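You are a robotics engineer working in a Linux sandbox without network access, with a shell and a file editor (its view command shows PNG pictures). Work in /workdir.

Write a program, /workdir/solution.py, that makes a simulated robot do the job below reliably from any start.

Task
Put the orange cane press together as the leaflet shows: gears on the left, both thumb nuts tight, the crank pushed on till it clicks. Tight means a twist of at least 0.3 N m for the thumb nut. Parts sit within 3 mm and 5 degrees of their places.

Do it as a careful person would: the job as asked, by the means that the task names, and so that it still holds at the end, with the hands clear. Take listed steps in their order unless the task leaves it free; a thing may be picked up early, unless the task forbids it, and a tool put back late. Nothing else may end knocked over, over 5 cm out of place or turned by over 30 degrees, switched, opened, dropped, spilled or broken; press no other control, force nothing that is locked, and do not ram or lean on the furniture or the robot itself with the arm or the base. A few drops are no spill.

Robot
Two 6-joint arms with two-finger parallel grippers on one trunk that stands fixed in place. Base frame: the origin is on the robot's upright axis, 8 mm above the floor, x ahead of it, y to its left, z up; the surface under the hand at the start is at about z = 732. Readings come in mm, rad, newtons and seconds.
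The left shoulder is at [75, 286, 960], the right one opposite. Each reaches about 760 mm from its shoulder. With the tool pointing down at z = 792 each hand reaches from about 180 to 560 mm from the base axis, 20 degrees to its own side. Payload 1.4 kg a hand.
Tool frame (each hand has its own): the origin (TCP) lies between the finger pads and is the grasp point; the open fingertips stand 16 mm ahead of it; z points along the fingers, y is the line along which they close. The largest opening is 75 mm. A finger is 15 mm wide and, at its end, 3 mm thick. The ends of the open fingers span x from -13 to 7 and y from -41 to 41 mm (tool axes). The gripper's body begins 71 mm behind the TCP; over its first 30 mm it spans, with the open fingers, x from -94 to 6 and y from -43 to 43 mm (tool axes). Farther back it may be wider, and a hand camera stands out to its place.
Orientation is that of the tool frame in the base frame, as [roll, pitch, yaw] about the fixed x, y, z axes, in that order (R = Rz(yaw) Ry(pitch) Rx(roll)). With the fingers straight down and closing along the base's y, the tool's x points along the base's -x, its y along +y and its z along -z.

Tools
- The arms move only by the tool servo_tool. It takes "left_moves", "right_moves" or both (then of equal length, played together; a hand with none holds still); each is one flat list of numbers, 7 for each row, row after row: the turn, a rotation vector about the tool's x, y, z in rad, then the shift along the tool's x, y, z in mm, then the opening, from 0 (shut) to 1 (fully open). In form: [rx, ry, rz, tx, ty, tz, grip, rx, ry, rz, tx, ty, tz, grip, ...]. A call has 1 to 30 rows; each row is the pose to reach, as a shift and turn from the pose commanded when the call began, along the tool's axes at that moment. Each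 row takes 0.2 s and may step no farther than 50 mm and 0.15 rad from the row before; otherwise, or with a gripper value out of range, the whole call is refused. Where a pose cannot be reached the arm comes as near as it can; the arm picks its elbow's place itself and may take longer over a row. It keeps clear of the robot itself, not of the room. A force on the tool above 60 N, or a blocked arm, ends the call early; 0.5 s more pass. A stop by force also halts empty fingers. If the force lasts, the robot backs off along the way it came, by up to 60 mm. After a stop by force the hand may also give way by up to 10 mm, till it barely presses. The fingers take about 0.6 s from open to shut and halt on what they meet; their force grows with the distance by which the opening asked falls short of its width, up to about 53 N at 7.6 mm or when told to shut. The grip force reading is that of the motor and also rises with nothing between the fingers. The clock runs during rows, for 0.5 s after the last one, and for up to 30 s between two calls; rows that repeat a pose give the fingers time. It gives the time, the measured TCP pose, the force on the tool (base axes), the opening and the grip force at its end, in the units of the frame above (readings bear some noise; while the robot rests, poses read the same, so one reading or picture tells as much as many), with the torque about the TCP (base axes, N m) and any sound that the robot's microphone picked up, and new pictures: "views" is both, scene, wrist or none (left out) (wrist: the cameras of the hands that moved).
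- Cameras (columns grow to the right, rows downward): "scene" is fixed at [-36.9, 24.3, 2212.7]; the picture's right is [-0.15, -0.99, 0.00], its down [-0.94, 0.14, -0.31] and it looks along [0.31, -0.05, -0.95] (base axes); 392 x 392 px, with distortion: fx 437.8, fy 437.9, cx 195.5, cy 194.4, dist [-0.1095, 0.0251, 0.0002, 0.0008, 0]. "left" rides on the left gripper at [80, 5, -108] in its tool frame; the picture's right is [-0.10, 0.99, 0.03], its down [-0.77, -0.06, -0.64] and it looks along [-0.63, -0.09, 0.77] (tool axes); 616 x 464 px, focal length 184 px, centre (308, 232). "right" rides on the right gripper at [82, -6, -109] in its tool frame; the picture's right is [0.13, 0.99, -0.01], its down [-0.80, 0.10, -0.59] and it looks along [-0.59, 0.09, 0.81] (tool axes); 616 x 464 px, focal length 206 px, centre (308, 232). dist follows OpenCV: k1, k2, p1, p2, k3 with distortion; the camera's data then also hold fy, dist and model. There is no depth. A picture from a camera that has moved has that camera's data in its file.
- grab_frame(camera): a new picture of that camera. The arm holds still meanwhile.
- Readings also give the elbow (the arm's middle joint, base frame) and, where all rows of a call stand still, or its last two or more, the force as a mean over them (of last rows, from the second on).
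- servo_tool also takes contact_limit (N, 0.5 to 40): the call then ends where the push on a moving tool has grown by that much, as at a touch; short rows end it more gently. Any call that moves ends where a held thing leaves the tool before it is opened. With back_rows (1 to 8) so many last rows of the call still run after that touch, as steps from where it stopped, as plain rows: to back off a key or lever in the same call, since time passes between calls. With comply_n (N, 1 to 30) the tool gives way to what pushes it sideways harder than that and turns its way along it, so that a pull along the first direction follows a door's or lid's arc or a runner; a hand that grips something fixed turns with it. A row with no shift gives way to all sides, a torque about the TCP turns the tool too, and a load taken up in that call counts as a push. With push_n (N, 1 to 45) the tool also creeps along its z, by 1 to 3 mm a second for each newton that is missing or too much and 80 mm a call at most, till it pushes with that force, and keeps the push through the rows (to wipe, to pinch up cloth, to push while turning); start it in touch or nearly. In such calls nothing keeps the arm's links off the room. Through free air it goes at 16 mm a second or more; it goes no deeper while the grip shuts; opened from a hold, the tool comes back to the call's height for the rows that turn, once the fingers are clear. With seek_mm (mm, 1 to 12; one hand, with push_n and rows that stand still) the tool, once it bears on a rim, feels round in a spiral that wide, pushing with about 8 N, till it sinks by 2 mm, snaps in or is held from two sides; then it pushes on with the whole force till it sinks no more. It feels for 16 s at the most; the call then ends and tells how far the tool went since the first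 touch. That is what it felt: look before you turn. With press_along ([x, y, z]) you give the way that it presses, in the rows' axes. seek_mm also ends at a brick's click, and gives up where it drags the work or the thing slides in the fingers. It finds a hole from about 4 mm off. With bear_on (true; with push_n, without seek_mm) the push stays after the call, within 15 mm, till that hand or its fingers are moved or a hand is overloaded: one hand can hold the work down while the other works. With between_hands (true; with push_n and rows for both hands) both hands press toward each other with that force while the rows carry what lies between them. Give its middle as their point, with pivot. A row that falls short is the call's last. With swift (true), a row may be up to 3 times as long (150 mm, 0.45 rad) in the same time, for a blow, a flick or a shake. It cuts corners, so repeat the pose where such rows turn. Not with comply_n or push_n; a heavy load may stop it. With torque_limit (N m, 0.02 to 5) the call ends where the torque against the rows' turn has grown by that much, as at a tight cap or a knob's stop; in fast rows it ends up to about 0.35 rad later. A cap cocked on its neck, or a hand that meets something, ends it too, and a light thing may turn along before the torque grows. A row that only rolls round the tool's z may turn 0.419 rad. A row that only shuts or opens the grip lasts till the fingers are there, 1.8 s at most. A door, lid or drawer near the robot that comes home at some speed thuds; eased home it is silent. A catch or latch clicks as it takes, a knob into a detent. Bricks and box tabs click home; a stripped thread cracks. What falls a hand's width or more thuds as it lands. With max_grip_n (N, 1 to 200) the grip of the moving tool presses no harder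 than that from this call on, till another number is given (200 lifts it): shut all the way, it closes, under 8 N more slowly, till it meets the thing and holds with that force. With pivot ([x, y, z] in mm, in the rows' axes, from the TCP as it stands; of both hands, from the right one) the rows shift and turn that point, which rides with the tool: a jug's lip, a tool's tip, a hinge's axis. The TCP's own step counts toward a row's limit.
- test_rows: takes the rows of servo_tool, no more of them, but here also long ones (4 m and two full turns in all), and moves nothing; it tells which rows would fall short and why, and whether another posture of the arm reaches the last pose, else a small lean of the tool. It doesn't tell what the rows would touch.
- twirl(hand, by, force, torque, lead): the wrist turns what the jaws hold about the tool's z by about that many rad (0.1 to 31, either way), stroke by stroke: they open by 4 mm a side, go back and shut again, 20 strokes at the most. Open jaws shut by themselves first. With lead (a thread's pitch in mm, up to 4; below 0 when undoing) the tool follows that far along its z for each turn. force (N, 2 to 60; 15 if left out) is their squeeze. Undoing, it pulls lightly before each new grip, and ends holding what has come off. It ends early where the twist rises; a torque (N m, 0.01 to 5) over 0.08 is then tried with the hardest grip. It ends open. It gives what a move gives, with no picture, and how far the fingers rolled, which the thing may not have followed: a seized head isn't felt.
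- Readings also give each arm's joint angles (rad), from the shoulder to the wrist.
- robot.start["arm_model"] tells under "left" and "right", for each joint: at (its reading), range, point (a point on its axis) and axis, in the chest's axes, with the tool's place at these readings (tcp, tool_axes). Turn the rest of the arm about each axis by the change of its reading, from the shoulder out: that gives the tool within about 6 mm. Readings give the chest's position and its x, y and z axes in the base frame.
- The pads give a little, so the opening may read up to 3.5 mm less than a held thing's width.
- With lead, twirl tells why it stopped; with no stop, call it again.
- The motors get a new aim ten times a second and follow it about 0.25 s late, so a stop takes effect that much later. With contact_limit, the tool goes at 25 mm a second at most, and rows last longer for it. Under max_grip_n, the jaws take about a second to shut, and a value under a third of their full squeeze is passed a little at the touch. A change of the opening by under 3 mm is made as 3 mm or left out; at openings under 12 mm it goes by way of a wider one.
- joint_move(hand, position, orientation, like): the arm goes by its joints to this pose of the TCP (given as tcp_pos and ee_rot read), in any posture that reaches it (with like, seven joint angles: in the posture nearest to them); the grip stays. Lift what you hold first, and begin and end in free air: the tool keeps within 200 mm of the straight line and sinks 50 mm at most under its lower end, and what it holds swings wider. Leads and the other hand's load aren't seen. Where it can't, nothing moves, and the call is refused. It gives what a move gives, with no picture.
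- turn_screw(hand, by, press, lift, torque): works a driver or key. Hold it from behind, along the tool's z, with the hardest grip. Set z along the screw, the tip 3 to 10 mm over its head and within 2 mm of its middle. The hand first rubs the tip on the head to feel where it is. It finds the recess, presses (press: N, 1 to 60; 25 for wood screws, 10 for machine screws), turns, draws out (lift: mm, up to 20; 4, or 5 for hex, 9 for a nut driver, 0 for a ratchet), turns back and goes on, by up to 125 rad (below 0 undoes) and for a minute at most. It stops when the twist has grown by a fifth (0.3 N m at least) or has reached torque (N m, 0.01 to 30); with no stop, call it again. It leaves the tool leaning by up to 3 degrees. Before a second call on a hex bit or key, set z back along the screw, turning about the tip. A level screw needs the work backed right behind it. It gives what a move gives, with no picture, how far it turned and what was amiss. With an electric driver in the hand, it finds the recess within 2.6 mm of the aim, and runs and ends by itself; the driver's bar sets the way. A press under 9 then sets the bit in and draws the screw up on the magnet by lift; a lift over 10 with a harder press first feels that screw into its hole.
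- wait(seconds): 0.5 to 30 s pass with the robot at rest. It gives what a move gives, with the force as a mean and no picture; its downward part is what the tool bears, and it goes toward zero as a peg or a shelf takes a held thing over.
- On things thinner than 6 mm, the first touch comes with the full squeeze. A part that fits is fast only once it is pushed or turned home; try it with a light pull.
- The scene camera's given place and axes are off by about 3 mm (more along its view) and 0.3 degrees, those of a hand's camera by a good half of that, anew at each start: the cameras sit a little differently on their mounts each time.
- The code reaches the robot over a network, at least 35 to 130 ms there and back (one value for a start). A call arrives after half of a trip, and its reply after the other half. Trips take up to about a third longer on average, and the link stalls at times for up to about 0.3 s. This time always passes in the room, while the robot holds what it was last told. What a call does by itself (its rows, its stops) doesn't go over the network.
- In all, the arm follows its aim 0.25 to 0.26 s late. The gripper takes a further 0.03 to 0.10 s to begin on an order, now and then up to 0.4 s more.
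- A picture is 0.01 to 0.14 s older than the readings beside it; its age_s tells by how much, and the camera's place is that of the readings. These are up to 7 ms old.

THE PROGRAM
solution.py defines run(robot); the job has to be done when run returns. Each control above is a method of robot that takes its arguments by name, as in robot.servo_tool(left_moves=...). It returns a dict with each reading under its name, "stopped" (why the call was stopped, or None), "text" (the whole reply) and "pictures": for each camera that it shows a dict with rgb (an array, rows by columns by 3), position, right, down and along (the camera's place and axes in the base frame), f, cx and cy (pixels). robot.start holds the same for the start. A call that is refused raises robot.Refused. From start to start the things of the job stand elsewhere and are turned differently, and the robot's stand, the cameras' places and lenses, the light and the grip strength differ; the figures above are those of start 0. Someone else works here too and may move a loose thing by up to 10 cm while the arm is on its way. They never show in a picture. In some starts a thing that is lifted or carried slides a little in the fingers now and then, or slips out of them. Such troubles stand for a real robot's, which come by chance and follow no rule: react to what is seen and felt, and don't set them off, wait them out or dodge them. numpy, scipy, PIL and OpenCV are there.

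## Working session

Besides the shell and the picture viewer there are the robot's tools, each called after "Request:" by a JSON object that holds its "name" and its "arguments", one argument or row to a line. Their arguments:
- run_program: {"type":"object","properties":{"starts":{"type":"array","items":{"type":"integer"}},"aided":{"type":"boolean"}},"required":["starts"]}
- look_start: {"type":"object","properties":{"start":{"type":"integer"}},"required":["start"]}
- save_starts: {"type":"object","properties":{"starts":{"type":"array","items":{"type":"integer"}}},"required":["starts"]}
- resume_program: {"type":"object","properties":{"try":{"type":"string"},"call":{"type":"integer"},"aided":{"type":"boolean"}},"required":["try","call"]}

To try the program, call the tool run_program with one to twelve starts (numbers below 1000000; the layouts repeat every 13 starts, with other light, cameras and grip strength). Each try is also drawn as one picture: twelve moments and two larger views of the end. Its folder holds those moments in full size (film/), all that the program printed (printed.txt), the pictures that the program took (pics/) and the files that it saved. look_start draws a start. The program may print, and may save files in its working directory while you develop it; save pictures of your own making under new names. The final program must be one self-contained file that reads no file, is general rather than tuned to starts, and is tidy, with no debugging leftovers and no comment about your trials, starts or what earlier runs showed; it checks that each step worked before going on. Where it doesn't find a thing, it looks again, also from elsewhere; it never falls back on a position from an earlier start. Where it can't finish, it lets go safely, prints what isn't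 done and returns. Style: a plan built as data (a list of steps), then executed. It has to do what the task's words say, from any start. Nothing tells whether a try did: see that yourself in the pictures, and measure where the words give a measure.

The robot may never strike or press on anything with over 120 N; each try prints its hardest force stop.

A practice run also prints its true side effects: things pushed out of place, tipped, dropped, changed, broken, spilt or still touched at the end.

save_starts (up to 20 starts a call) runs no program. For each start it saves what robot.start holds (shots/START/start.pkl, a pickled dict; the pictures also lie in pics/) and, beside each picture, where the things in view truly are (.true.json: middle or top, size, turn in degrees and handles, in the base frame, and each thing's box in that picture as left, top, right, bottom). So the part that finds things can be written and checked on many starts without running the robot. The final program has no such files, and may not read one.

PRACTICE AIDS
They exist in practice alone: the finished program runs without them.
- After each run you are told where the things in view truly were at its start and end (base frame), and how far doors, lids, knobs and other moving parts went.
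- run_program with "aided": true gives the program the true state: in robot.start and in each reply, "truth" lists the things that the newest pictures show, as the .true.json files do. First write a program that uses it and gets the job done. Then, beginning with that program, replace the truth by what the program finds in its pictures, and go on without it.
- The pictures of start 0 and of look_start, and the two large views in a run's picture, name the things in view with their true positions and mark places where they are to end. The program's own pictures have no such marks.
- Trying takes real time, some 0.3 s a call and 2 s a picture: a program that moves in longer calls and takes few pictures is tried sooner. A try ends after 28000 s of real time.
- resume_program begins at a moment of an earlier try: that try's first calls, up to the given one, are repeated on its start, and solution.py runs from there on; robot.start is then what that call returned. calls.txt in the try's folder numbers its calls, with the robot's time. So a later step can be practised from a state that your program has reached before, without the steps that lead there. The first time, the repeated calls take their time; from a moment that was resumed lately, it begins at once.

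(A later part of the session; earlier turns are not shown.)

View /workdir/pics/m.png

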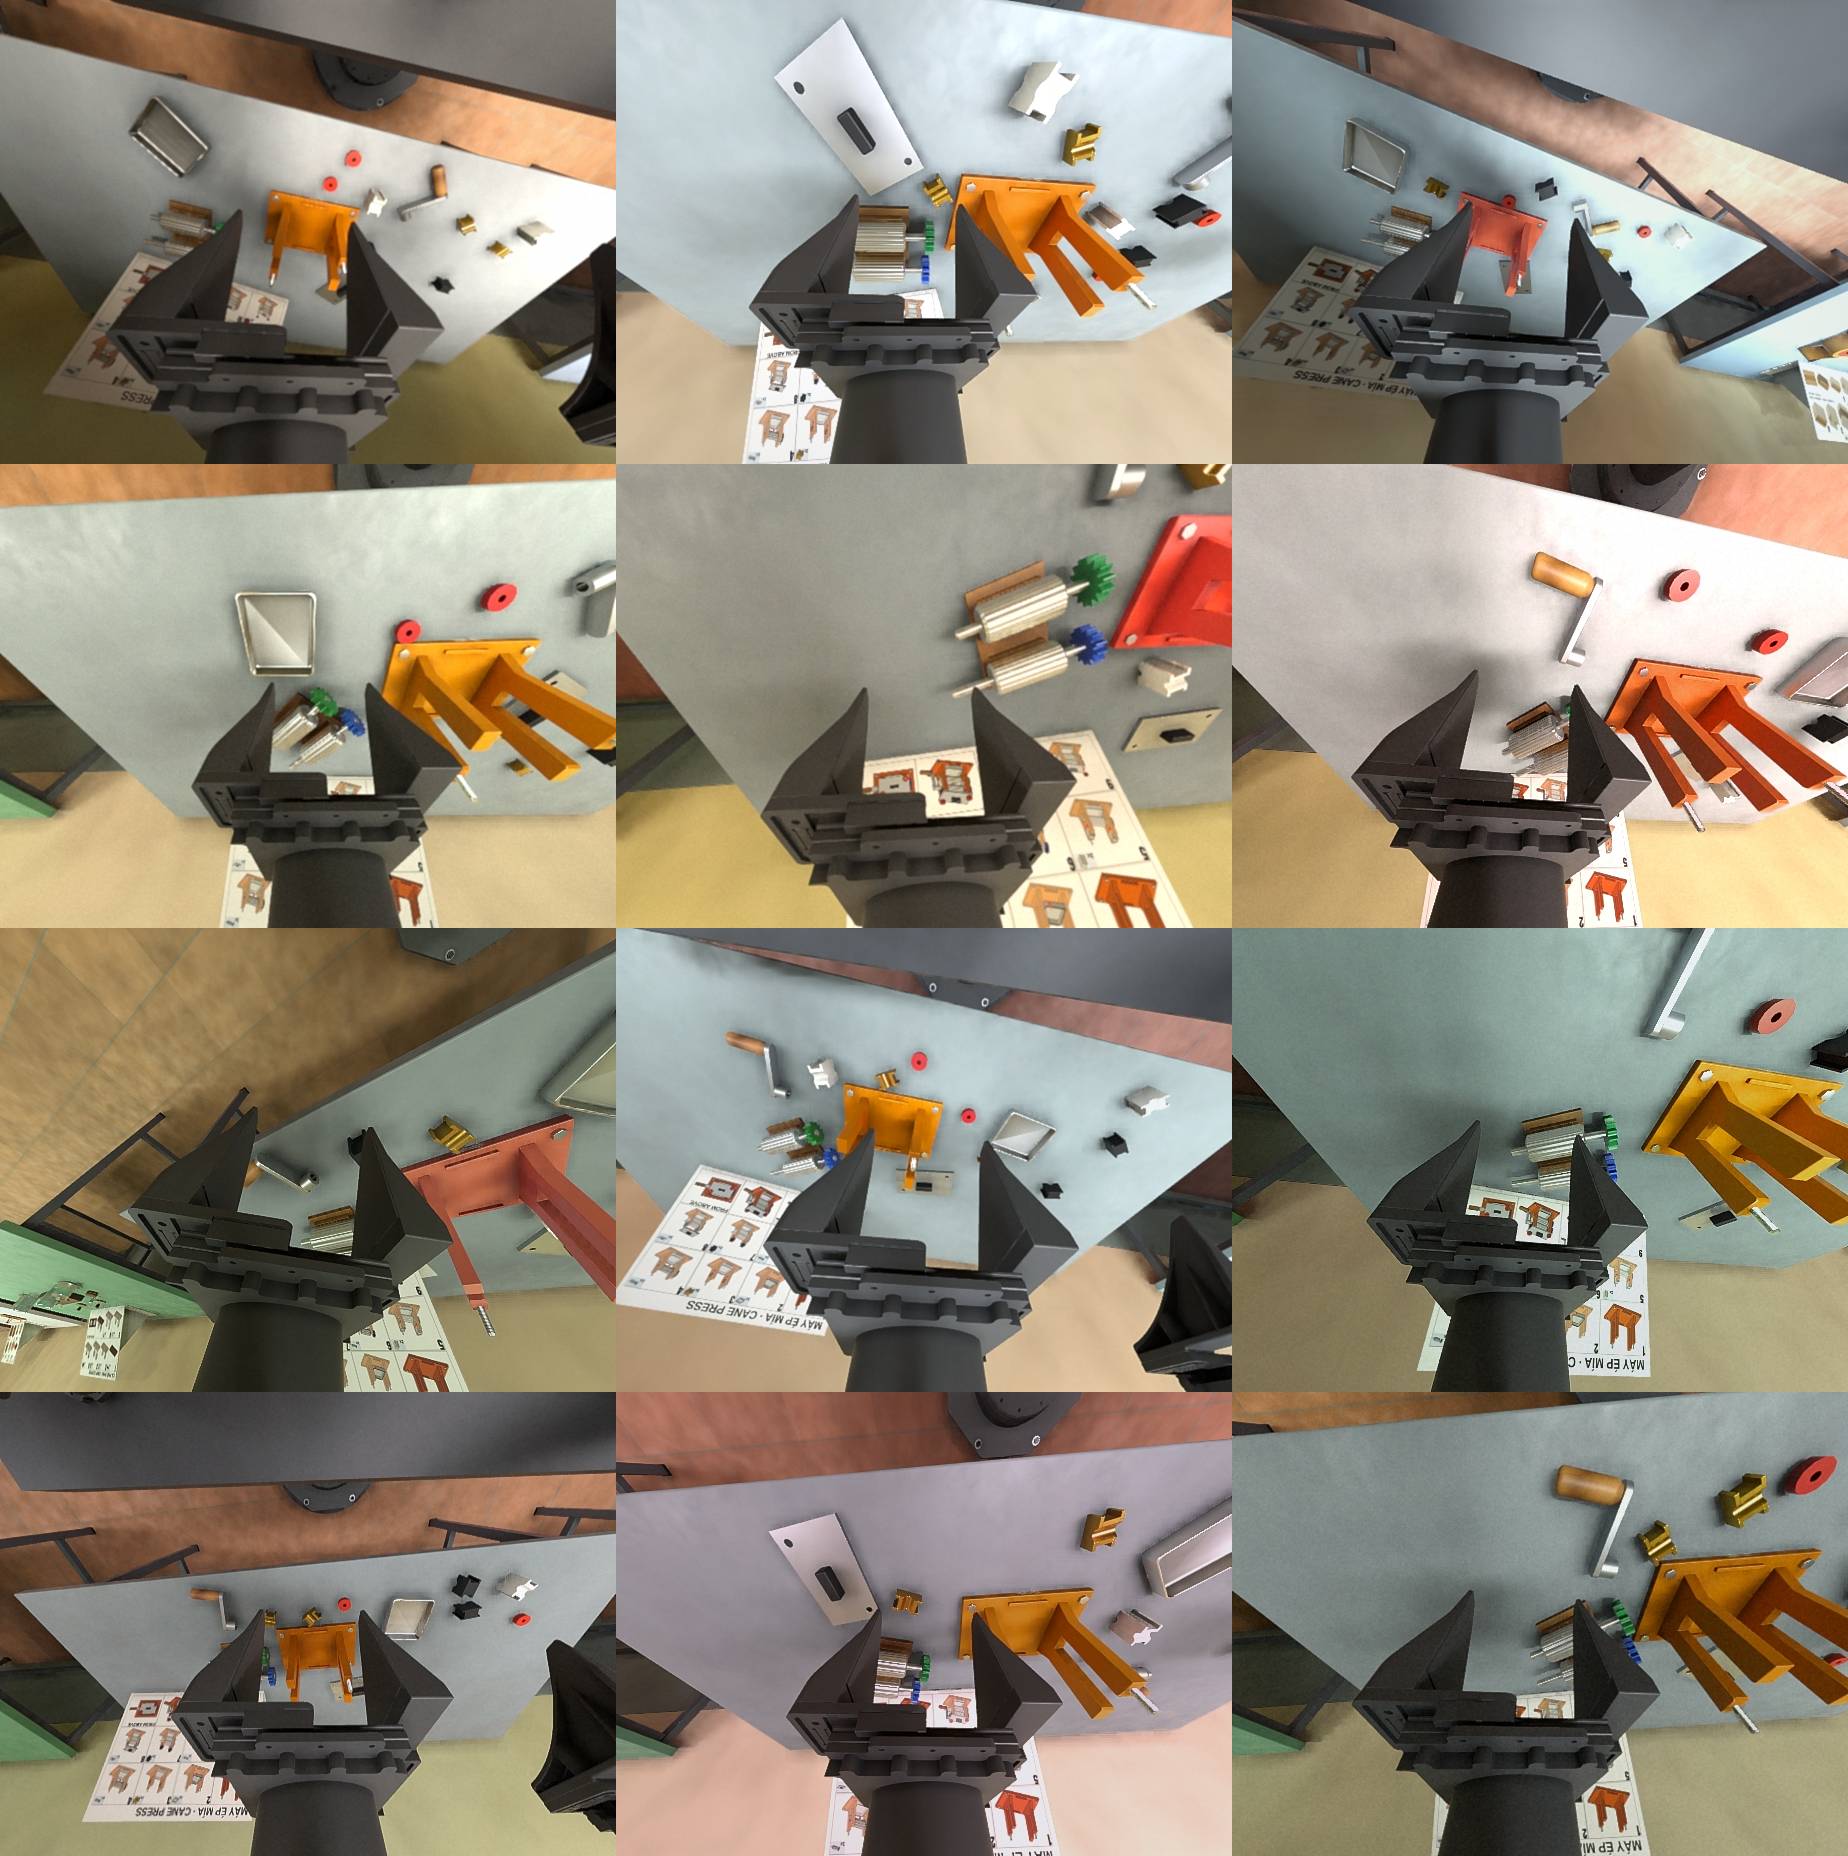

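Request:
{"name": "look_start", "arguments": {
  "start": 5
}}

```text
clock: 0.0
left_tcp_pos: [397.1, 305.0, 883.3]
left_ee_rot: [3.13, 0.003, 3.136]
left_wrist_force: [-0.1, 0.0, 0.4]
left_moment: [0.05, -0.01, -0.01]
left_gripper_width: 75.0
left_finger_force: 0.0
left_joint angles: [-0.007, 0.466, 0.0, 1.635, 1.037, 1.583, -0.012]
left_elbow: [199.0, 300.9, 1195.9]
right_tcp_pos: [396.6, -300.4, 882.5]
right_ee_rot: [-3.129, -0.002, -3.124]
right_wrist_force: [-0.1, 0.3, -0.2]
right_moment: [-0.04, 0.01, 0.01]
right_gripper_width: 75.0
right_finger_force: 0.0
right_joint angles: [0.007, 0.469, 0.0, 1.634, 1.04, 1.583, -0.01]
right_elbow: [199.1, -298.9, 1195.1]
chest position: [-0.0, 0.0, 960.0]
chest axes: [[1.0, 0.0, 0.0], [0.0, 1.0, 0.0], [0.0, 0.0, 1.0]]
pictures: runs/002_start5/pics/000_scene.png, runs/002_start5/pics/000_right.png, runs/002_start5/pics/000_left.png
```

View /workdir/runs/002_start5/pics/000_right.png

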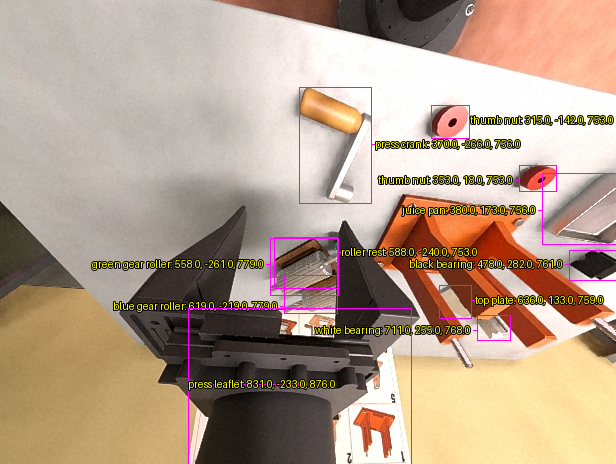

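```bash
cd /workdir; mkdir -p dev; cat > solution.py <<'EOF'
import os, sys, time
def run(robot):
    print(os.getcwd(), os.listdir('.'), sys.version)
    try: print(os.listdir('/workdir'))
    except Exception as e: print(e)
    print([a for a in dir(robot) if not a.startswith('_')])
    print(robot.start.keys())
    print(robot.start.get('truth'))
    t=time.time(); r=robot.wait(seconds=0.5); print(time.time()-t, r)
    t=time.time(); r=robot.grab_frame(camera='right'); print(time.time()-t, {k:v for k,v in r.items() if k!='pictures'})
    t=time.time(); r=robot.servo_tool(right_moves=[0,0,0,0,0,-30,1, 0,0,0,0,0,-60,1]); print(time.time()-t, r)
    t=time.time(); r=robot.test_rows(right_moves=[0,0,0,0,0,-30,1, 0,0,0,500,0,-60,1]); print(time.time()-t, r)
EOF
```

```text
(no output)
```

Request:
{"name": "run_program", "arguments": {
  "starts": [0],
  "aided": true
}}

```text
start 0: the program ran to its end; ended at 2 s after 4 calls; force stops 0; side effects: none; picture: runs/003_start0/film.png
truly, at the start (base frame, mm): juice pan middle [320.0, -429.0, 743.0], turned 139.0 degrees; brass bearing middle [380.0, 180.0, 742.0], turned 132.0 degrees; brass bearing middle [427.0, 296.0, 742.0], turned -20.0 degrees; white bearing middle [366.0, 323.0, 754.0], turned -145.0 degrees; white bearing middle [362.0, -39.0, 754.0], turned 85.0 degrees; black bearing middle [561.0, 227.0, 748.0], turned 171.0 degrees; black bearing middle [480.0, -15.0, 748.0], turned 160.0 degrees; green gear roller middle [488.0, -415.0, 764.0], turned -178.0 degrees; blue gear roller middle [561.0, -435.0, 764.0], turned 180.0 degrees; top plate middle [637.0, -24.0, 746.0], turned 148.0 degrees; thumb nut middle [347.0, -132.0, 740.0], turned -89.0 degrees; thumb nut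 middle [291.0, -102.0, 740.0], turned 36.0 degrees; press crank middle [333.0, 48.0, 743.0], turned 126.0 degrees; roller rest middle [525.0, -425.0, 741.0], turned -95.0 degrees
truly, at the end (base frame, mm): juice pan middle [320.0, -429.0, 743.0], turned 139.0 degrees; brass bearing middle [380.0, 180.0, 742.0], turned 132.0 degrees; brass bearing middle [427.0, 296.0, 742.0], turned -20.0 degrees; white bearing middle [366.0, 323.0, 754.0], turned -145.0 degrees; white bearing middle [362.0, -39.0, 754.0], turned 85.0 degrees; black bearing middle [561.0, 227.0, 748.0], turned 171.0 degrees; black bearing middle [480.0, -15.0, 748.0], turned 160.0 degrees; green gear roller middle [488.0, -415.0, 764.0], turned -178.0 degrees; blue gear roller middle [561.0, -435.0, 764.0], turned 180.0 degrees; top plate middle [637.0, -24.0, 746.0], turned 148.0 degrees; thumb nut middle [347.0, -132.0, 740.0], turned -89.0 degrees; thumb nut middle [291.0, -102.0, 740.0], turned 36.0 degrees; press crank middle [333.0, 48.0, 743.0], turned 126.0 degrees; roller rest middle [525.0, -425.0, 741.0], turned -95.0 degrees
8.0], 'yaw': -95.0, 'tilt': 0, 'foot_top_z': [732.0, 750.0]}], 'pictures': {}}
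0.14913272857666016 {'stopped': None, 'text': 'right hand would fall short: row 1, 2 (row 1: joint 4 at its end (1 is at the shoulder); short by 30.0 mm and 0.0 rad; no clear posture reaches the last pose from here)', 'right hand would fall short': 'row 1, 2 (row 1: joint 4 at its end (1 is at the shoulder); short by 30.0 mm and 0.0 rad; no clear posture reaches the last pose from here)', 'truth': [{'name': 'juice pan', 'centre': [320.0, -429.0, 743.0], 'size': [90.0, 106.0, 23.0], 'yaw': 139.0, 'tilt': 0, 'foot_top_z': [732.0, 755.0]}, {'name': 'brass bearing', 'centre': [380.0, 180.0, 742.0], 'size': [24.0, 38.0, 21.0], 'yaw': 132.0, 'tilt': 0, 'foot_top_z': [732.0, 753.0]}, {'name': 'brass bearing', 'centre': [427.0, 296.0, 742.0], 'size': [24.0, 38.0, 21.0], 'yaw': -20.0, 'tilt': 0, 'foot_top_z': [732.0, 753.0]}, {'name': 'white bearing', 'centre': [366.0, 323.0, 754.0], 'size': [24.0, 38.0, 45.0], 'yaw': -145.0, 'tilt': 0, 'foot_top_z': [732.0, 776.0]}, {'name': 'white bearing', 'centre': [362.0, -39.0, 754.0], 'size': [24.0, 38.0, 45.0], 'yaw': 85.0, 'tilt': 0, 'foot_top_z': [732.0, 776.0]}, {'name': 'black bearing', 'centre': [561.0, 227.0, 748.0], 'size': [24.0, 38.0, 33.0], 'yaw': 171.0, 'tilt': 0, 'foot_top_z': [732.0, 765.0]}, {'name': 'black bearing', 'centre': [480.0, -15.0, 748.0], 'size': [24.0, 38.0, 33.0], 'yaw': 160.0, 'tilt': 0, 'foot_top_z': [732.0, 765.0]}, {'name': 'green gear roller', 'centre': [488.0, -415.0, 764.0], 'size': [48.0, 49.0, 153.0], 'yaw': -178.0, 'tilt': 90, 'foot_top_z': [740.0, 788.0]}, {'name': 'blue gear roller', 'centre': [561.0, -435.0, 764.0], 'size': [49.0, 48.0, 179.0], 'yaw': 180.0, 'tilt': 90, 'foot_top_z': [739.0, 788.0]}, {'name': 'top plate', 'centre': [637.0, -24.0, 746.0], 'size': [144.0, 83.0, 29.0], 'yaw': 148.0, 'tilt':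 0, 'foot_top_z': [732.0, 761.0]}, {'name': 'thumb nut', 'centre': [347.0, -132.0, 740.0], 'size': [29.0, 29.0, 16.0], 'yaw': -89.0, 'tilt': 0, 'foot_top_z': [732.0, 748.0]}, {'name': 'thumb nut', 'centre': [291.0, -102.0, 740.0], 'size': [29.0, 29.0, 16.0], 'yaw': 36.0, 'tilt': 0, 'foot_top_z': [732.0, 748.0]}, {'name': 'press crank', 'centre': [333.0, 48.0, 743.0], 'size': [96.0, 23.0, 88.0], 'yaw': 126.0, 'tilt': 90, 'foot_top_z': [732.0, 755.0]}, {'name': 'roller rest', 'centre': [525.0, -425.0, 741.0], 'size': [89.0, 141.0, 18.0], 'yaw': -95.0, 'tilt': 0, 'foot_top_z': [732.0, 750.0]}], 'pictures': {}}
```

```bash
cd /workdir; sed "s/'truth': \[.*\]}\], /TRUTH/" runs/003_start0/printed.txt | cut -c1-2500; cat runs/003_start0/calls.txt; ls -R runs/003_start0
```

```text
/workdir/runs/003_start0 ['.link', 'solution.py', 'printed.txt', 'pics'] 3.13.15 (main, Aug  5 2026, 12:25:43) [GCC 15.3.0]
['shots', 'solution.py', 'dev', 'pics', 'start0', 'runs']
['Refused', 'start']
dict_keys(['stopped', 'text', 'clock', 'left_tcp_pos', 'left_ee_rot', 'left_wrist_force', 'left_moment', 'left_gripper_width', 'left_finger_force', 'left_joint angles', 'left_elbow', 'right_tcp_pos', 'right_ee_rot', 'right_wrist_force', 'right_moment', 'right_gripper_width', 'right_finger_force', 'right_joint angles', 'right_elbow', 'chest position', 'chest axes', 'truth', 'pictures', 'arm_model'])
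[{'name': 'juice pan', 'centre': [320.0, -429.0, 743.0], 'size': [90.0, 106.0, 23.0], 'yaw': 139.0, 'tilt': 0, 'foot_top_z': [732.0, 755.0]}, {'name': 'brass bearing', 'centre': [380.0, 180.0, 742.0], 'size': [24.0, 38.0, 21.0], 'yaw': 132.0, 'tilt': 0, 'foot_top_z': [732.0, 753.0]}, {'name': 'brass bearing', 'centre': [427.0, 296.0, 742.0], 'size': [24.0, 38.0, 21.0], 'yaw': -20.0, 'tilt': 0, 'foot_top_z': [732.0, 753.0]}, {'name': 'white bearing', 'centre': [366.0, 323.0, 754.0], 'size': [24.0, 38.0, 45.0], 'yaw': -145.0, 'tilt': 0, 'foot_top_z': [732.0, 776.0]}, {'name': 'white bearing', 'centre': [362.0, -39.0, 754.0], 'size': [24.0, 38.0, 45.0], 'yaw': 85.0, 'tilt': 0, 'foot_top_z': [732.0, 776.0]}, {'name': 'black bearing', 'centre': [561.0, 227.0, 748.0], 'size': [24.0, 38.0, 33.0], 'yaw': 171.0, 'tilt': 0, 'foot_top_z': [732.0, 765.0]}, {'name': 'black bearing', 'centre': [480.0, -15.0, 748.0], 'size': [24.0, 38.0, 33.0], 'yaw': 160.0, 'tilt': 0, 'foot_top_z': [732.0, 765.0]}, {'name': 'green gear roller', 'centre': [488.0, -415.0, 764.0], 'size': [48.0, 49.0, 153.0], 'yaw': -178.0, 'tilt': 90, 'foot_top_z': [740.0, 788.0]}, {'name': 'blue gear roller', 'centre': [561.0, -435.0, 764.0], 'size': [49.0, 48.0, 179.0], 'yaw': 180.0, 'tilt': 90, 'foot_top_z': [739.0, 788.0]}, {'name': 'top plate', 'centre': [637.0, -24.0, 746.0], 'size': [144.0, 83.0, 29.0], 'yaw': 148.0, 'tilt': 0, 'foot_top_z': [732.0, 761.0]}, {'name': 'thumb nut', 'centre': [347.0, -132.0, 740.0], 'size': [29.0, 29.0, 16.0], 'yaw': -89.0, 'tilt': 0, 'foot_top_z': [732.0, 748.0]}, {'name': 'thumb nut', 'centre': [291.0, -102.0, 740.0], 'size': [29.0, 29.0, 16.0], 'yaw': 36.0, 'tilt': 0, 'foot_top_z': [732.0, 748.0]}, {'name': 'press crank', 'centre': [333.0, 48.0, 743.0], 'size': [96.0, 23.0, 88.0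], 'yaw': 126.0, 'tilt': 90, 'foot_top_z': [732.0, 755.0]}, {'name': 'roller rest', 'centre': [525.0, -425.0, 741.0], 'size': [89.0, 141.0, 18.0], 'yaw': -95.0, 'tilt': 0, 'foot_top_z': [732.0, 750.0]}]
0.5685310363769531 {'stopped': None, 'text': 'clock: 1.1\nleft_tcp_pos: [262.5, 75.8, 1023.9]\nleft_ee_rot: [3.141, 0.007, 3.129]\nleft_wrist_force: [1.5, 0.6, 0.3]\nleft_mean force: [-0.14, -0.01, -0.12]\nleft_moment: [0.0, 0.04, -0.03]\nleft_gripper_width: 75.0\nleft_finger_force: 0.0\nleft_joint angles: [0.742, 0.25, 0.0, 1.368, 1.52, 1.576, 0.73]\nleft_elbow: [123.0, 242.9, 1215.9]\nright_tcp_pos: [279.3, -183.6, 1023.9]\nright_ee_rot: [-3.135, 0.002, -3.131]\nright_wrist_force: [0.1, 0.2, -0.1]\nright_mean force: [-0.28, 0.25, 0.06]\nright_moment: [0.0, -0.01, 0.04]\nright_gripper_width: 75.0\nright_finger_force: 0.1\nright_joint angles: [0.422, 0.073, 0.0, 1.574, 1.496, 1.578, 0.412]\nright_elbow: [95.8, -283.9, 1223.2]\nchest position: [0.0, -0.0, 960.0]\nchest axes: [[1.0, 0.0, 0.0], [0.0, 1.0, 0.0], [0.0, 0.0, 1.0]]', 'clock': 1.1, 'left_tcp_pos': [262.5, 75.8, 1023.9], 'left_ee_rot': [3.141, 0.007, 3.129], 'left_wrist_force': [1.5, 0.6, 0.3], 'left_mean force': [-0.14, -0.01, -0.12], 'left_moment': [0.0, 0.04, -0.03], 'left_gripper_width': 75.0, 'left_finger_force': 0.0, 'left_joint angles': [0.742, 0.25, 0.0, 1.368, 1.52, 1.576, 0.73], 'left_elbow': [123.0, 242.9, 1215.9], 'right_tcp_pos': [279.3, -183.6, 1023.9], 'right_ee_rot': [-3.135, 0.002, -3.131], 'right_wrist_force': [0.1, 0.2, -0.1], 'right_mean force': [-0.28, 0.25, 0.06], 'right_moment': [0.0, -0.01, 0.04], 'right_gripper_width': 75.0, 'right_finger_force': 0.1, 'right_joint angles': [0.422, 0.073, 0.0, 1.574, 1.496, 1.578, 0.412], 'right_elbow': [95.8, -283.9, 1223.2], 'chest position': [0.0, -0.0,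 960.0], 'chest axes': [[1.0, 0.0, 0.0], [0.0, 1.0, 0.0], [0.0, 0.0, 1.0]], TRUTH'pictures': {}}
0.7852027416229248 {'stopped': None, 'text': 'taken', 'taken': '', 'truth': [{'name': 'juice pan', 'centre': [320.0, -429.0, 743.0], 'size': [90.0, 106.0, 23.0], 'yaw': 139.0, 'tilt': 0, 'foot_top_z': [732.0, 755.0]}, {'name': 'brass bearing', 'centre': [380.0, 180.0, 742.0], 'size': [24.0, 38.0, 21.0], 'yaw': 132.0, 'tilt': 0, 'foot_top_z': [732.0, 753.0]}, {'name': 'brass bearing', 'centre': [427.0, 296.0, 742.0], 'size': [24.0, 38.0, 21.0], 'yaw': -20.0, 'tilt': 0, 'foot_top_z': [732.0, 753.0]}, {'name': 'white bearing', 'centre': [366.0, 323.0, 754.0], 'size': [24.0, 38.0, 45.0], 'yaw': -145.0, 'tilt': 0, 'foot_top_z': [732.0, 776.0]}, {'name': 'white bearing', 'centre': [362.0, -39.0, 754.0], 'size': [24.0, 38.0, 45.0], 'yaw': 85.0, 'tilt': 0, 'foot_top_z': [732.0, 776.0]}, {'name': 'black bearing', 'centre': [561.0, 227.0, 748.0], 'size': [24.0, 38.0, 33.0], 'yaw': 171.0, 'tilt': 0, 'foot_top_z': [732.0, 765.0]}, {'name': 'black bearing', 'centre': [480.0, -15.0, 748.0], 'size': [24.0, 38.0, 33.0], 'yaw': 160.0, 'tilt': 0, 'foot_top_z': [732.0, 765.0]}, {'name': 'green gear roller', 'centre': [488.0, -415.0, 764.0], 'size': [48.0, 49.0, 153.0], 'yaw': -178.0, 'tilt': 90, 'foot_top_z': [740.0, 788.0]}, {'name': 'blue gear roller', 'centre': [561.0, -435.0, 764.0], 'size': [49.0, 48.0, 179.0], 'yaw': 180.0, 'tilt': 90, 'foot_top_z': [739.0, 788.0]}, {'name': 'top plate', 'centre': [637.0, -24.0, 746.0], 'size': [144.0, 83.0, 29.0], 'yaw': 148.0, 'tilt': 0, 'foot_top_z': [732.0, 761.0]}, {'name': 'thumb nut', 'centre': [347.0, -132.0, 740.0], 'size': [29.0, 29.0, 16.0], 'yaw': -89.0, 'tilt': 0, 'foot_top_z': [732.0, 748.0]}, {'name': 'thumb nut', 'centre': [291.0, -102.0,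 740.0], 'size': [29.0, 29.0, 16.0], 'yaw': 36.0, 'tilt': 0, 'foot_top_z': [732.0, 748.0]}, {'name': 'press crank', 'centre': [333.0, 48.0, 743.0], 'size': [96.0, 23.0, 88.0], 'yaw': 126.0, 'tilt': 90, 'foot_top_z': [732.0, 755.0]}, {'name': 'roller rest', 'centre': [525.0, -425.0, 741.0], 'size': [89.0, 141.0, 18.0], 'yaw': -95.0, 'tilt': 0, 'foot_top_z': [732.0, 750.0]}]}
0.5194675922393799 {'stopped': None, 'text': "clock: 2.0\nleft_tcp_pos: [262.5, 75.7, 1023.9]\nleft_ee_rot: [3.141, 0.007, 3.129]\nleft_wrist_force: [-0.2, 0.1, 0.2]\nleft_moment: [-0.01, 0.02, 0.0]\nleft_gripper_width: 75.0\nleft_finger_force: 0.0\nleft_joint angles: [0.742, 0.25, 0.0, 1.368, 1.52, 1.576, 0.73]\nleft_elbow: [123.0, 242.9, 1215.9]\nright_tcp_pos: [278.5, -184.2, 1030.9]\nright_ee_rot: [-3.136, 0.002, -3.132]\nright_wrist_force: [-0.7, 0.4, -0.5]\nright_moment: [-0.01, 0.0, 0.0]\nright_gripper_width: 75.0\nright_finger_force: 0.0\nright_joint angles: [0.422, 0.073, 0.0, 1.546, 1.522, 1.578, 0.41]\nright_elbow: [95.8, -283.9, 1223.2]\nright hand out of reach, approached as far as the arm can: row 1 (row 1: joint 4 at its end (1 is at the shoulder); short by 21.0 mm and 0.0 rad)\nright joints allow a turn about the tool's z of: [1.571, -2.618]\nchest position: [0.0, -0.0, 960.0]\nchest axes: [[1.0, 0.0, 0.0], [0.0, 1.0, 0.0], [0.0, 0.0, 1.0]]", 'clock': 2.0, 'left_tcp_pos': [262.5, 75.7, 1023.9], 'left_ee_rot': [3.141, 0.007, 3.129], 'left_wrist_force': [-0.2, 0.1, 0.2], 'left_moment': [-0.01, 0.02, 0.0], 'left_gripper_width': 75.0, 'left_finger_force': 0.0, 'left_joint angles': [0.742, 0.25, 0.0, 1.368, 1.52, 1.576, 0.73], 'left_elbow': [123.0, 242.9, 1215.9], 'right_tcp_pos': [278.5, -184.2, 1030.9], 'right_ee_rot': [-3.136, 0.002, -3.132], 'right_wrist_force': [-0.7, 0.4, -0.5], 'right_moment':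 [-0.01, 0.0, 0.0], 'right_gripper_width': 75.0, 'right_finger_force': 0.0, 'right_joint angles': [0.422, 0.073, 0.0, 1.546, 1.522, 1.578, 0.41], 'right_elbow': [95.8, -283.9, 1223.2], 'right hand out of reach, approached as far as the arm can': 'row 1 (row 1: joint 4 at its end (1 is at the shoulder); short by 21.0 mm and 0.0 rad)', "right joints allow a turn about the tool's z of": [1.571, -2.618], 'chest position': [0.0, -0.0, 960.0], 'chest axes': [[1.0, 0.0, 0.0], [0.0, 1.0, 0.0], [0.0, 0.0, 1.0]], TRUTH'pictures': {}}
0.14913272857666016 {'stopped': None, 'text': 'right hand would fall short: row 1, 2 (row 1: joint 4 at its end (1 is at the shoulder); short by 30.0 mm and 0.0 rad; no clear posture reaches the last pose from here)', 'right hand would fall short': 'row 1, 2 (row 1: joint 4 at its end (1 is at the shoulder); short by 30.0 mm and 0.0 rad; no clear posture reaches the last pose from here)', TRUTH'pictures': {}}
1 1.1 s wait
2 1.2 s grab_frame
3 2.0 s servo_tool
4 2.1 s test_rows
runs/003_start0:
calls.txt
film
film.png
pics
printed.txt
solution.py

runs/003_start0/film:
00_0s.png
01_0s.png
02_0s.png
03_0s.png
04_0s.png
05_0s.png
06_2s.png
07_2s.png
08_2s.png
09_2s.png
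10_2s.png
11_2s.png

runs/003_start0/pics:
000_left.json
000_left.png
000_right.json
000_right.png
000_scene.json
000_scene.png
002_right.json
002_right.png
```

View /workdir/runs/003_start0/film.png

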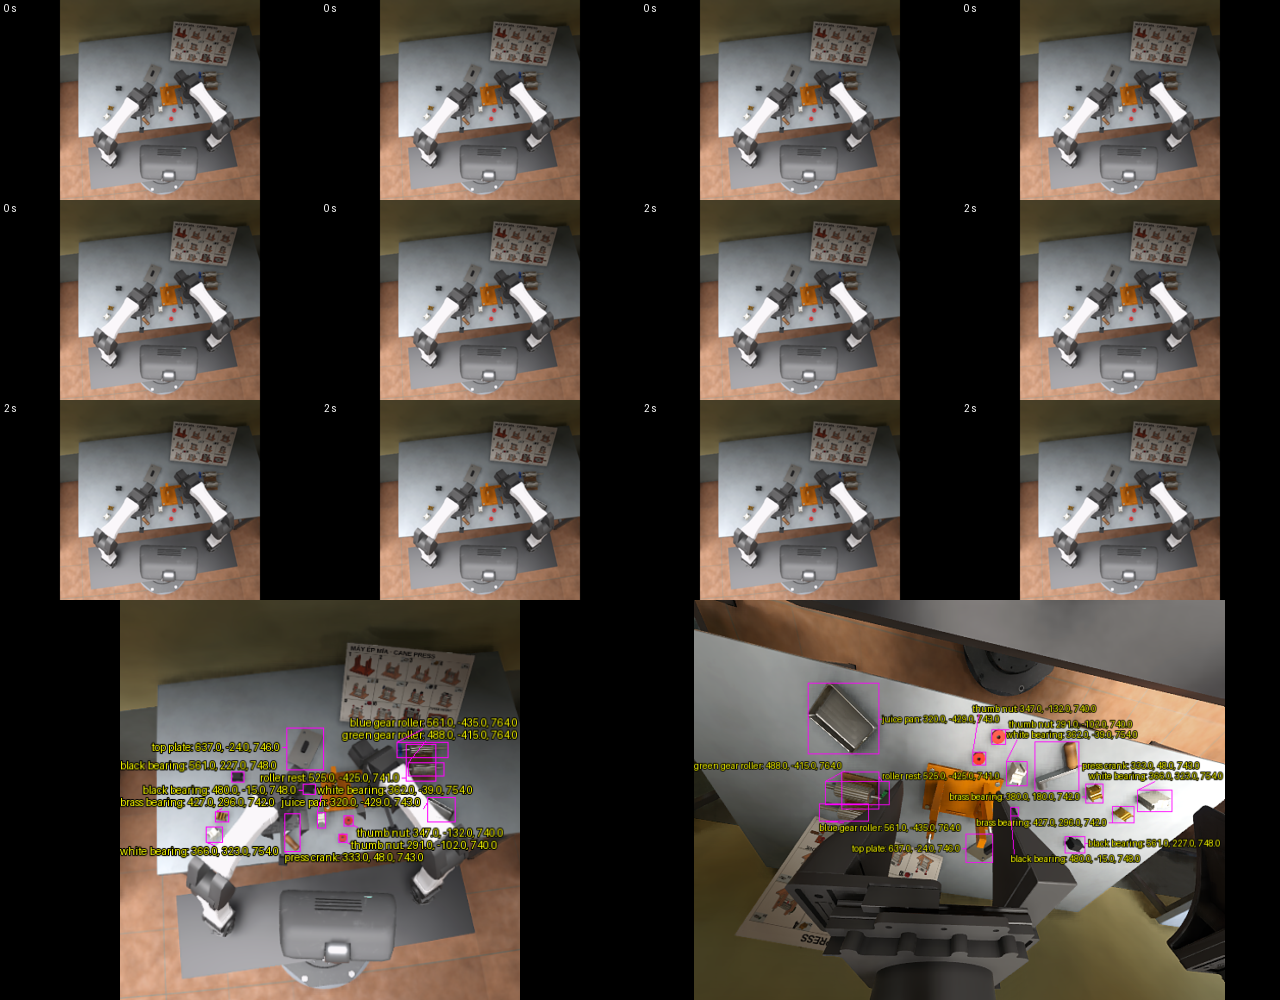

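```bash
cd /workdir; cat > dev/k0.py <<'EOF'
import pickle,numpy as np
from scipy.spatial.transform import Rotation as Ro
np.set_printoptions(precision=3,suppress=True,linewidth=200)
for i in [0,1,2,7]:
  s=pickle.load(open(f'shots/{i}/start.pkl','rb'))
  for h in ['left','right']:
    m=s['arm_model'][h]
    q=np.array([0,0,0,np.pi/2,0,np.pi/2,0])
    P=np.array(m['point']);A=np.array(m['axis']);t=np.array(m['tcp']);T=np.array(m['tool_axes'])
    for j in range(7):
        if j==2: continue
        R=Ro.from_rotvec(A[j]/np.linalg.norm(A[j])*(q[j]-m['at'][j])).as_matrix()
        p=P[j].copy()
        P[j+1:]=(P[j+1:]-p)@R.T+p;A[j+1:]=A[j+1:]@R.T;t=R@(t-p)+p;T=T@R.T
    print(h,P[[0,1,3,4,5,6]].round(1).tolist(),t,T.round(3).tolist())
    if i==0: print(A.round(2).tolist())
EOF
python3 dev/k0.py
```

```text
left [[60.0, 300.0, -40.9], [80.0, 300.0, 0.0], [80.0, 300.0, 264.1], [325.0, 300.0, 324.1], [399.0, 300.0, 363.6], [434.3, 300.0, 324.2]] [565.29  299.991 280.157] [[0.0, -0.0, -1.0], [0.0, 1.0, -0.0], [1.0, 0.0, 0.0]]
[[0.0, 0.0, -1.0], [-0.0, 1.0, 0.0], [0.0, 0.0, 0.0], [-0.0, 1.0, -0.0], [-0.0, 1.0, -0.0], [-0.0, -0.0, 1.0], [-1.0, -0.0, -0.0]]
right [[60.0, -300.0, -40.9], [80.0, -300.0, 0.0], [80.1, -300.0, 264.0], [325.1, -300.0, 324.0], [399.1, -300.0, 363.4], [434.4, -300.0, 323.9]] [ 565.387 -300.003  279.908] [[-0.0, -0.0, -1.0], [0.0, 1.0, -0.0], [1.0, -0.0, -0.0]]
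[[0.0, 0.0, 1.0], [0.0, 1.0, 0.0], [0.0, 0.0, 0.0], [0.0, 1.0, -0.0], [0.0, 1.0, -0.0], [-0.0, 0.0, -1.0], [1.0, -0.0, -0.0]]
left [[60.0, 300.0, -40.9], [80.0, 300.0, 0.0], [80.1, 300.0, 264.0], [325.0, 300.0, 324.0], [399.0, 300.0, 363.5], [434.3, 300.0, 324.0]] [565.239 299.944 280.005] [[-0.0, -0.0, -1.0], [0.0, 1.0, -0.0], [1.0, -0.0, -0.0]]
right [[60.0, -300.0, -40.9], [80.0, -300.0, 0.0], [80.0, -300.0, 264.0], [325.1, -300.0, 324.0], [399.1, -300.0, 363.4], [434.4, -300.1, 323.9]] [ 565.315 -300.083  279.906] [[-0.0, 0.0, -1.0], [0.0, 1.0, 0.0], [1.0, -0.0, 0.0]]
left [[60.0, 300.0, -40.9], [80.0, 300.0, 0.0], [80.0, 299.9, 264.0], [325.0, 300.0, 324.1], [399.0, 300.0, 363.5], [434.3, 300.0, 324.0]] [565.323 300.083 280.037] [[-0.0, 0.0, -1.0], [-0.0, 1.0, 0.0], [1.0, 0.0, 0.0]]
right [[60.0, -300.0, -40.9], [80.0, -300.0, 0.0], [80.0, -299.9, 264.0], [325.0, -300.0, 324.0], [399.1, -300.0, 363.5], [434.3, -300.0, 324.0]] [ 565.367 -300.02   279.964] [[-0.0, -0.0, -1.0], [-0.0, 1.0, -0.0], [1.0, 0.0, -0.0]]
left [[60.0, 300.0, -40.9], [80.0, 300.0, 0.0], [80.0, 300.0, 264.0], [325.1, 300.0, 323.9], [399.0, 300.0, 363.4], [434.4, 300.0, 323.8]] [565.361 300.005 279.873] [[-0.0, 0.0, -1.0], [-0.0, 1.0, 0.0], [1.0, 0.0, -0.0]]
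right [[60.0, -300.0, -40.9], [80.0, -300.0, 0.0], [80.0, -300.0, 264.0], [325.0, -300.0, 324.0], [399.0, -300.0, 363.5], [434.3, -300.0, 324.1]] [ 565.301 -300.058  279.994] [[-0.0, 0.0, -1.0], [0.0, 1.0, 0.0], [1.0, -0.0, -0.0]]
```

Request:
{"name": "save_starts", "arguments": {
  "starts": [13,14,15,26,27,28]
}}

```text
shots/13: start.pkl, pics/000_scene.true.json, pics/000_right.true.json, pics/000_left.true.json
shots/14: start.pkl, pics/000_scene.true.json, pics/000_right.true.json, pics/000_left.true.json
shots/15: start.pkl, pics/000_scene.true.json, pics/000_right.true.json, pics/000_left.true.json
shots/26: start.pkl, pics/000_scene.true.json, pics/000_right.true.json, pics/000_left.true.json
shots/27: start.pkl, pics/000_scene.true.json, pics/000_right.true.json, pics/000_left.true.json
shots/28: start.pkl, pics/000_scene.true.json, pics/000_right.true.json, pics/000_left.true.json
```

```bash
cd /workdir; python3 -c "
import pickle,json,numpy as np
for i in [0,13,26,1,14]:
    print('---',i)
    seen={}
    for c in ['scene','left','right']:
        for t in json.load(open(f'shots/{i}/pics/000_{c}.true.json'))['things']:
            t.pop('box',None)
            seen[(t['name'],tuple(t['centre']))]=t
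    print('; '.join(f\"{t['name'][:9]} {[int(x) for x in t['centre']]} {int(max(t['size']))} {int(t['yaw'])}\" for k,t in sorted(seen.items())))
"
python3 -c "
import cv2,numpy as np
ims=[cv2.imread(f'/workdir/shots/{i}/pics/000_scene.png') for i in [0,13,26,1,14,27,2,15,28]]
cv2.imwrite('/workdir/pics/m.png',np.vstack([np.hstack(ims[i*3:i*3+3]) for i in range(3)]))
"
```

```text
--- 0
black bea [480, -15, 748] 38 160; black bea [561, 227, 748] 38 171; blue gear [561, -435, 764] 179 180; brass bea [380, 180, 742] 38 132; brass bea [427, 296, 742] 38 -20; green gea [488, -415, 764] 153 -178; juice pan [320, -429, 743] 106 139; press cra [333, 48, 743] 96 126; roller re [525, -425, 741] 141 -95; thumb nut [291, -102, 740] 29 36; thumb nut [347, -132, 740] 29 -89; top plate [637, -24, 746] 144 148; white bea [362, -39, 754] 45 85; white bea [366, 323, 754] 45 -145
--- 13
black bea [480, -15, 748] 38 160; black bea [561, 227, 748] 38 171; blue gear [561, -435, 764] 179 180; brass bea [380, 180, 742] 38 132; brass bea [427, 296, 742] 38 -20; green gea [488, -415, 764] 153 -178; juice pan [320, -429, 743] 106 139; press cra [333, 48, 743] 96 126; thumb nut [291, -102, 740] 29 36; thumb nut [347, -132, 740] 29 -89; top plate [637, -24, 746] 144 148; white bea [362, -39, 754] 45 85; white bea [366, 323, 754] 45 -145
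--- 26
black bea [480, -15, 748] 38 160; black bea [561, 227, 748] 38 171; blue gear [561, -435, 764] 179 180; brass bea [380, 180, 742] 38 132; brass bea [427, 296, 742] 38 -20; green gea [488, -415, 764] 153 -178; juice pan [320, -429, 743] 106 139; press cra [333, 48, 743] 96 126; roller re [525, -425, 741] 141 -95; thumb nut [291, -102, 740] 29 36; thumb nut [347, -132, 740] 29 -89; top plate [637, -24, 746] 144 148; white bea [362, -39, 754] 45 85; white bea [366, 323, 754] 45 -145
--- 1
black bea [418, 110, 766] 38 58; black bea [520, 134, 766] 38 23; blue gear [585, -341, 783] 178 -116; brass bea [354, -107, 760] 38 117; brass bea [438, -263, 760] 38 131; green gea [510, -335, 783] 152 -98; juice pan [687, -39, 761] 105 59; press cra [326, 65, 761] 96 160; press lea [838, -381, 882] 420 -70; roller re [547, -338, 759] 140 -84; thumb nut [426, 183, 758] 29 3; thumb nut [585, 121, 758] 29 59; top plate [377, -363, 764] 144 -143; white bea [315, -192, 772] 44 -103; white bea [444, 3, 772] 44 156
--- 14
black bea [418, 110, 766] 38 58; black bea [520, 134, 766] 38 23; blue gear [585, -341, 783] 178 -116; brass bea [354, -107, 760] 38 117; brass bea [438, -263, 760] 38 131; green gea [510, -335, 783] 152 -98; juice pan [687, -39, 761] 105 59; press cra [326, 65, 761] 96 160; press lea [838, -381, 882] 420 -70; roller re [547, -338, 759] 140 -84; thumb nut [426, 183, 758] 29 3; thumb nut [585, 121, 758] 29 59; top plate [377, -363, 764] 144 -143; white bea [315, -192, 772] 44 -103; white bea [444, 3, 772] 44 156
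```

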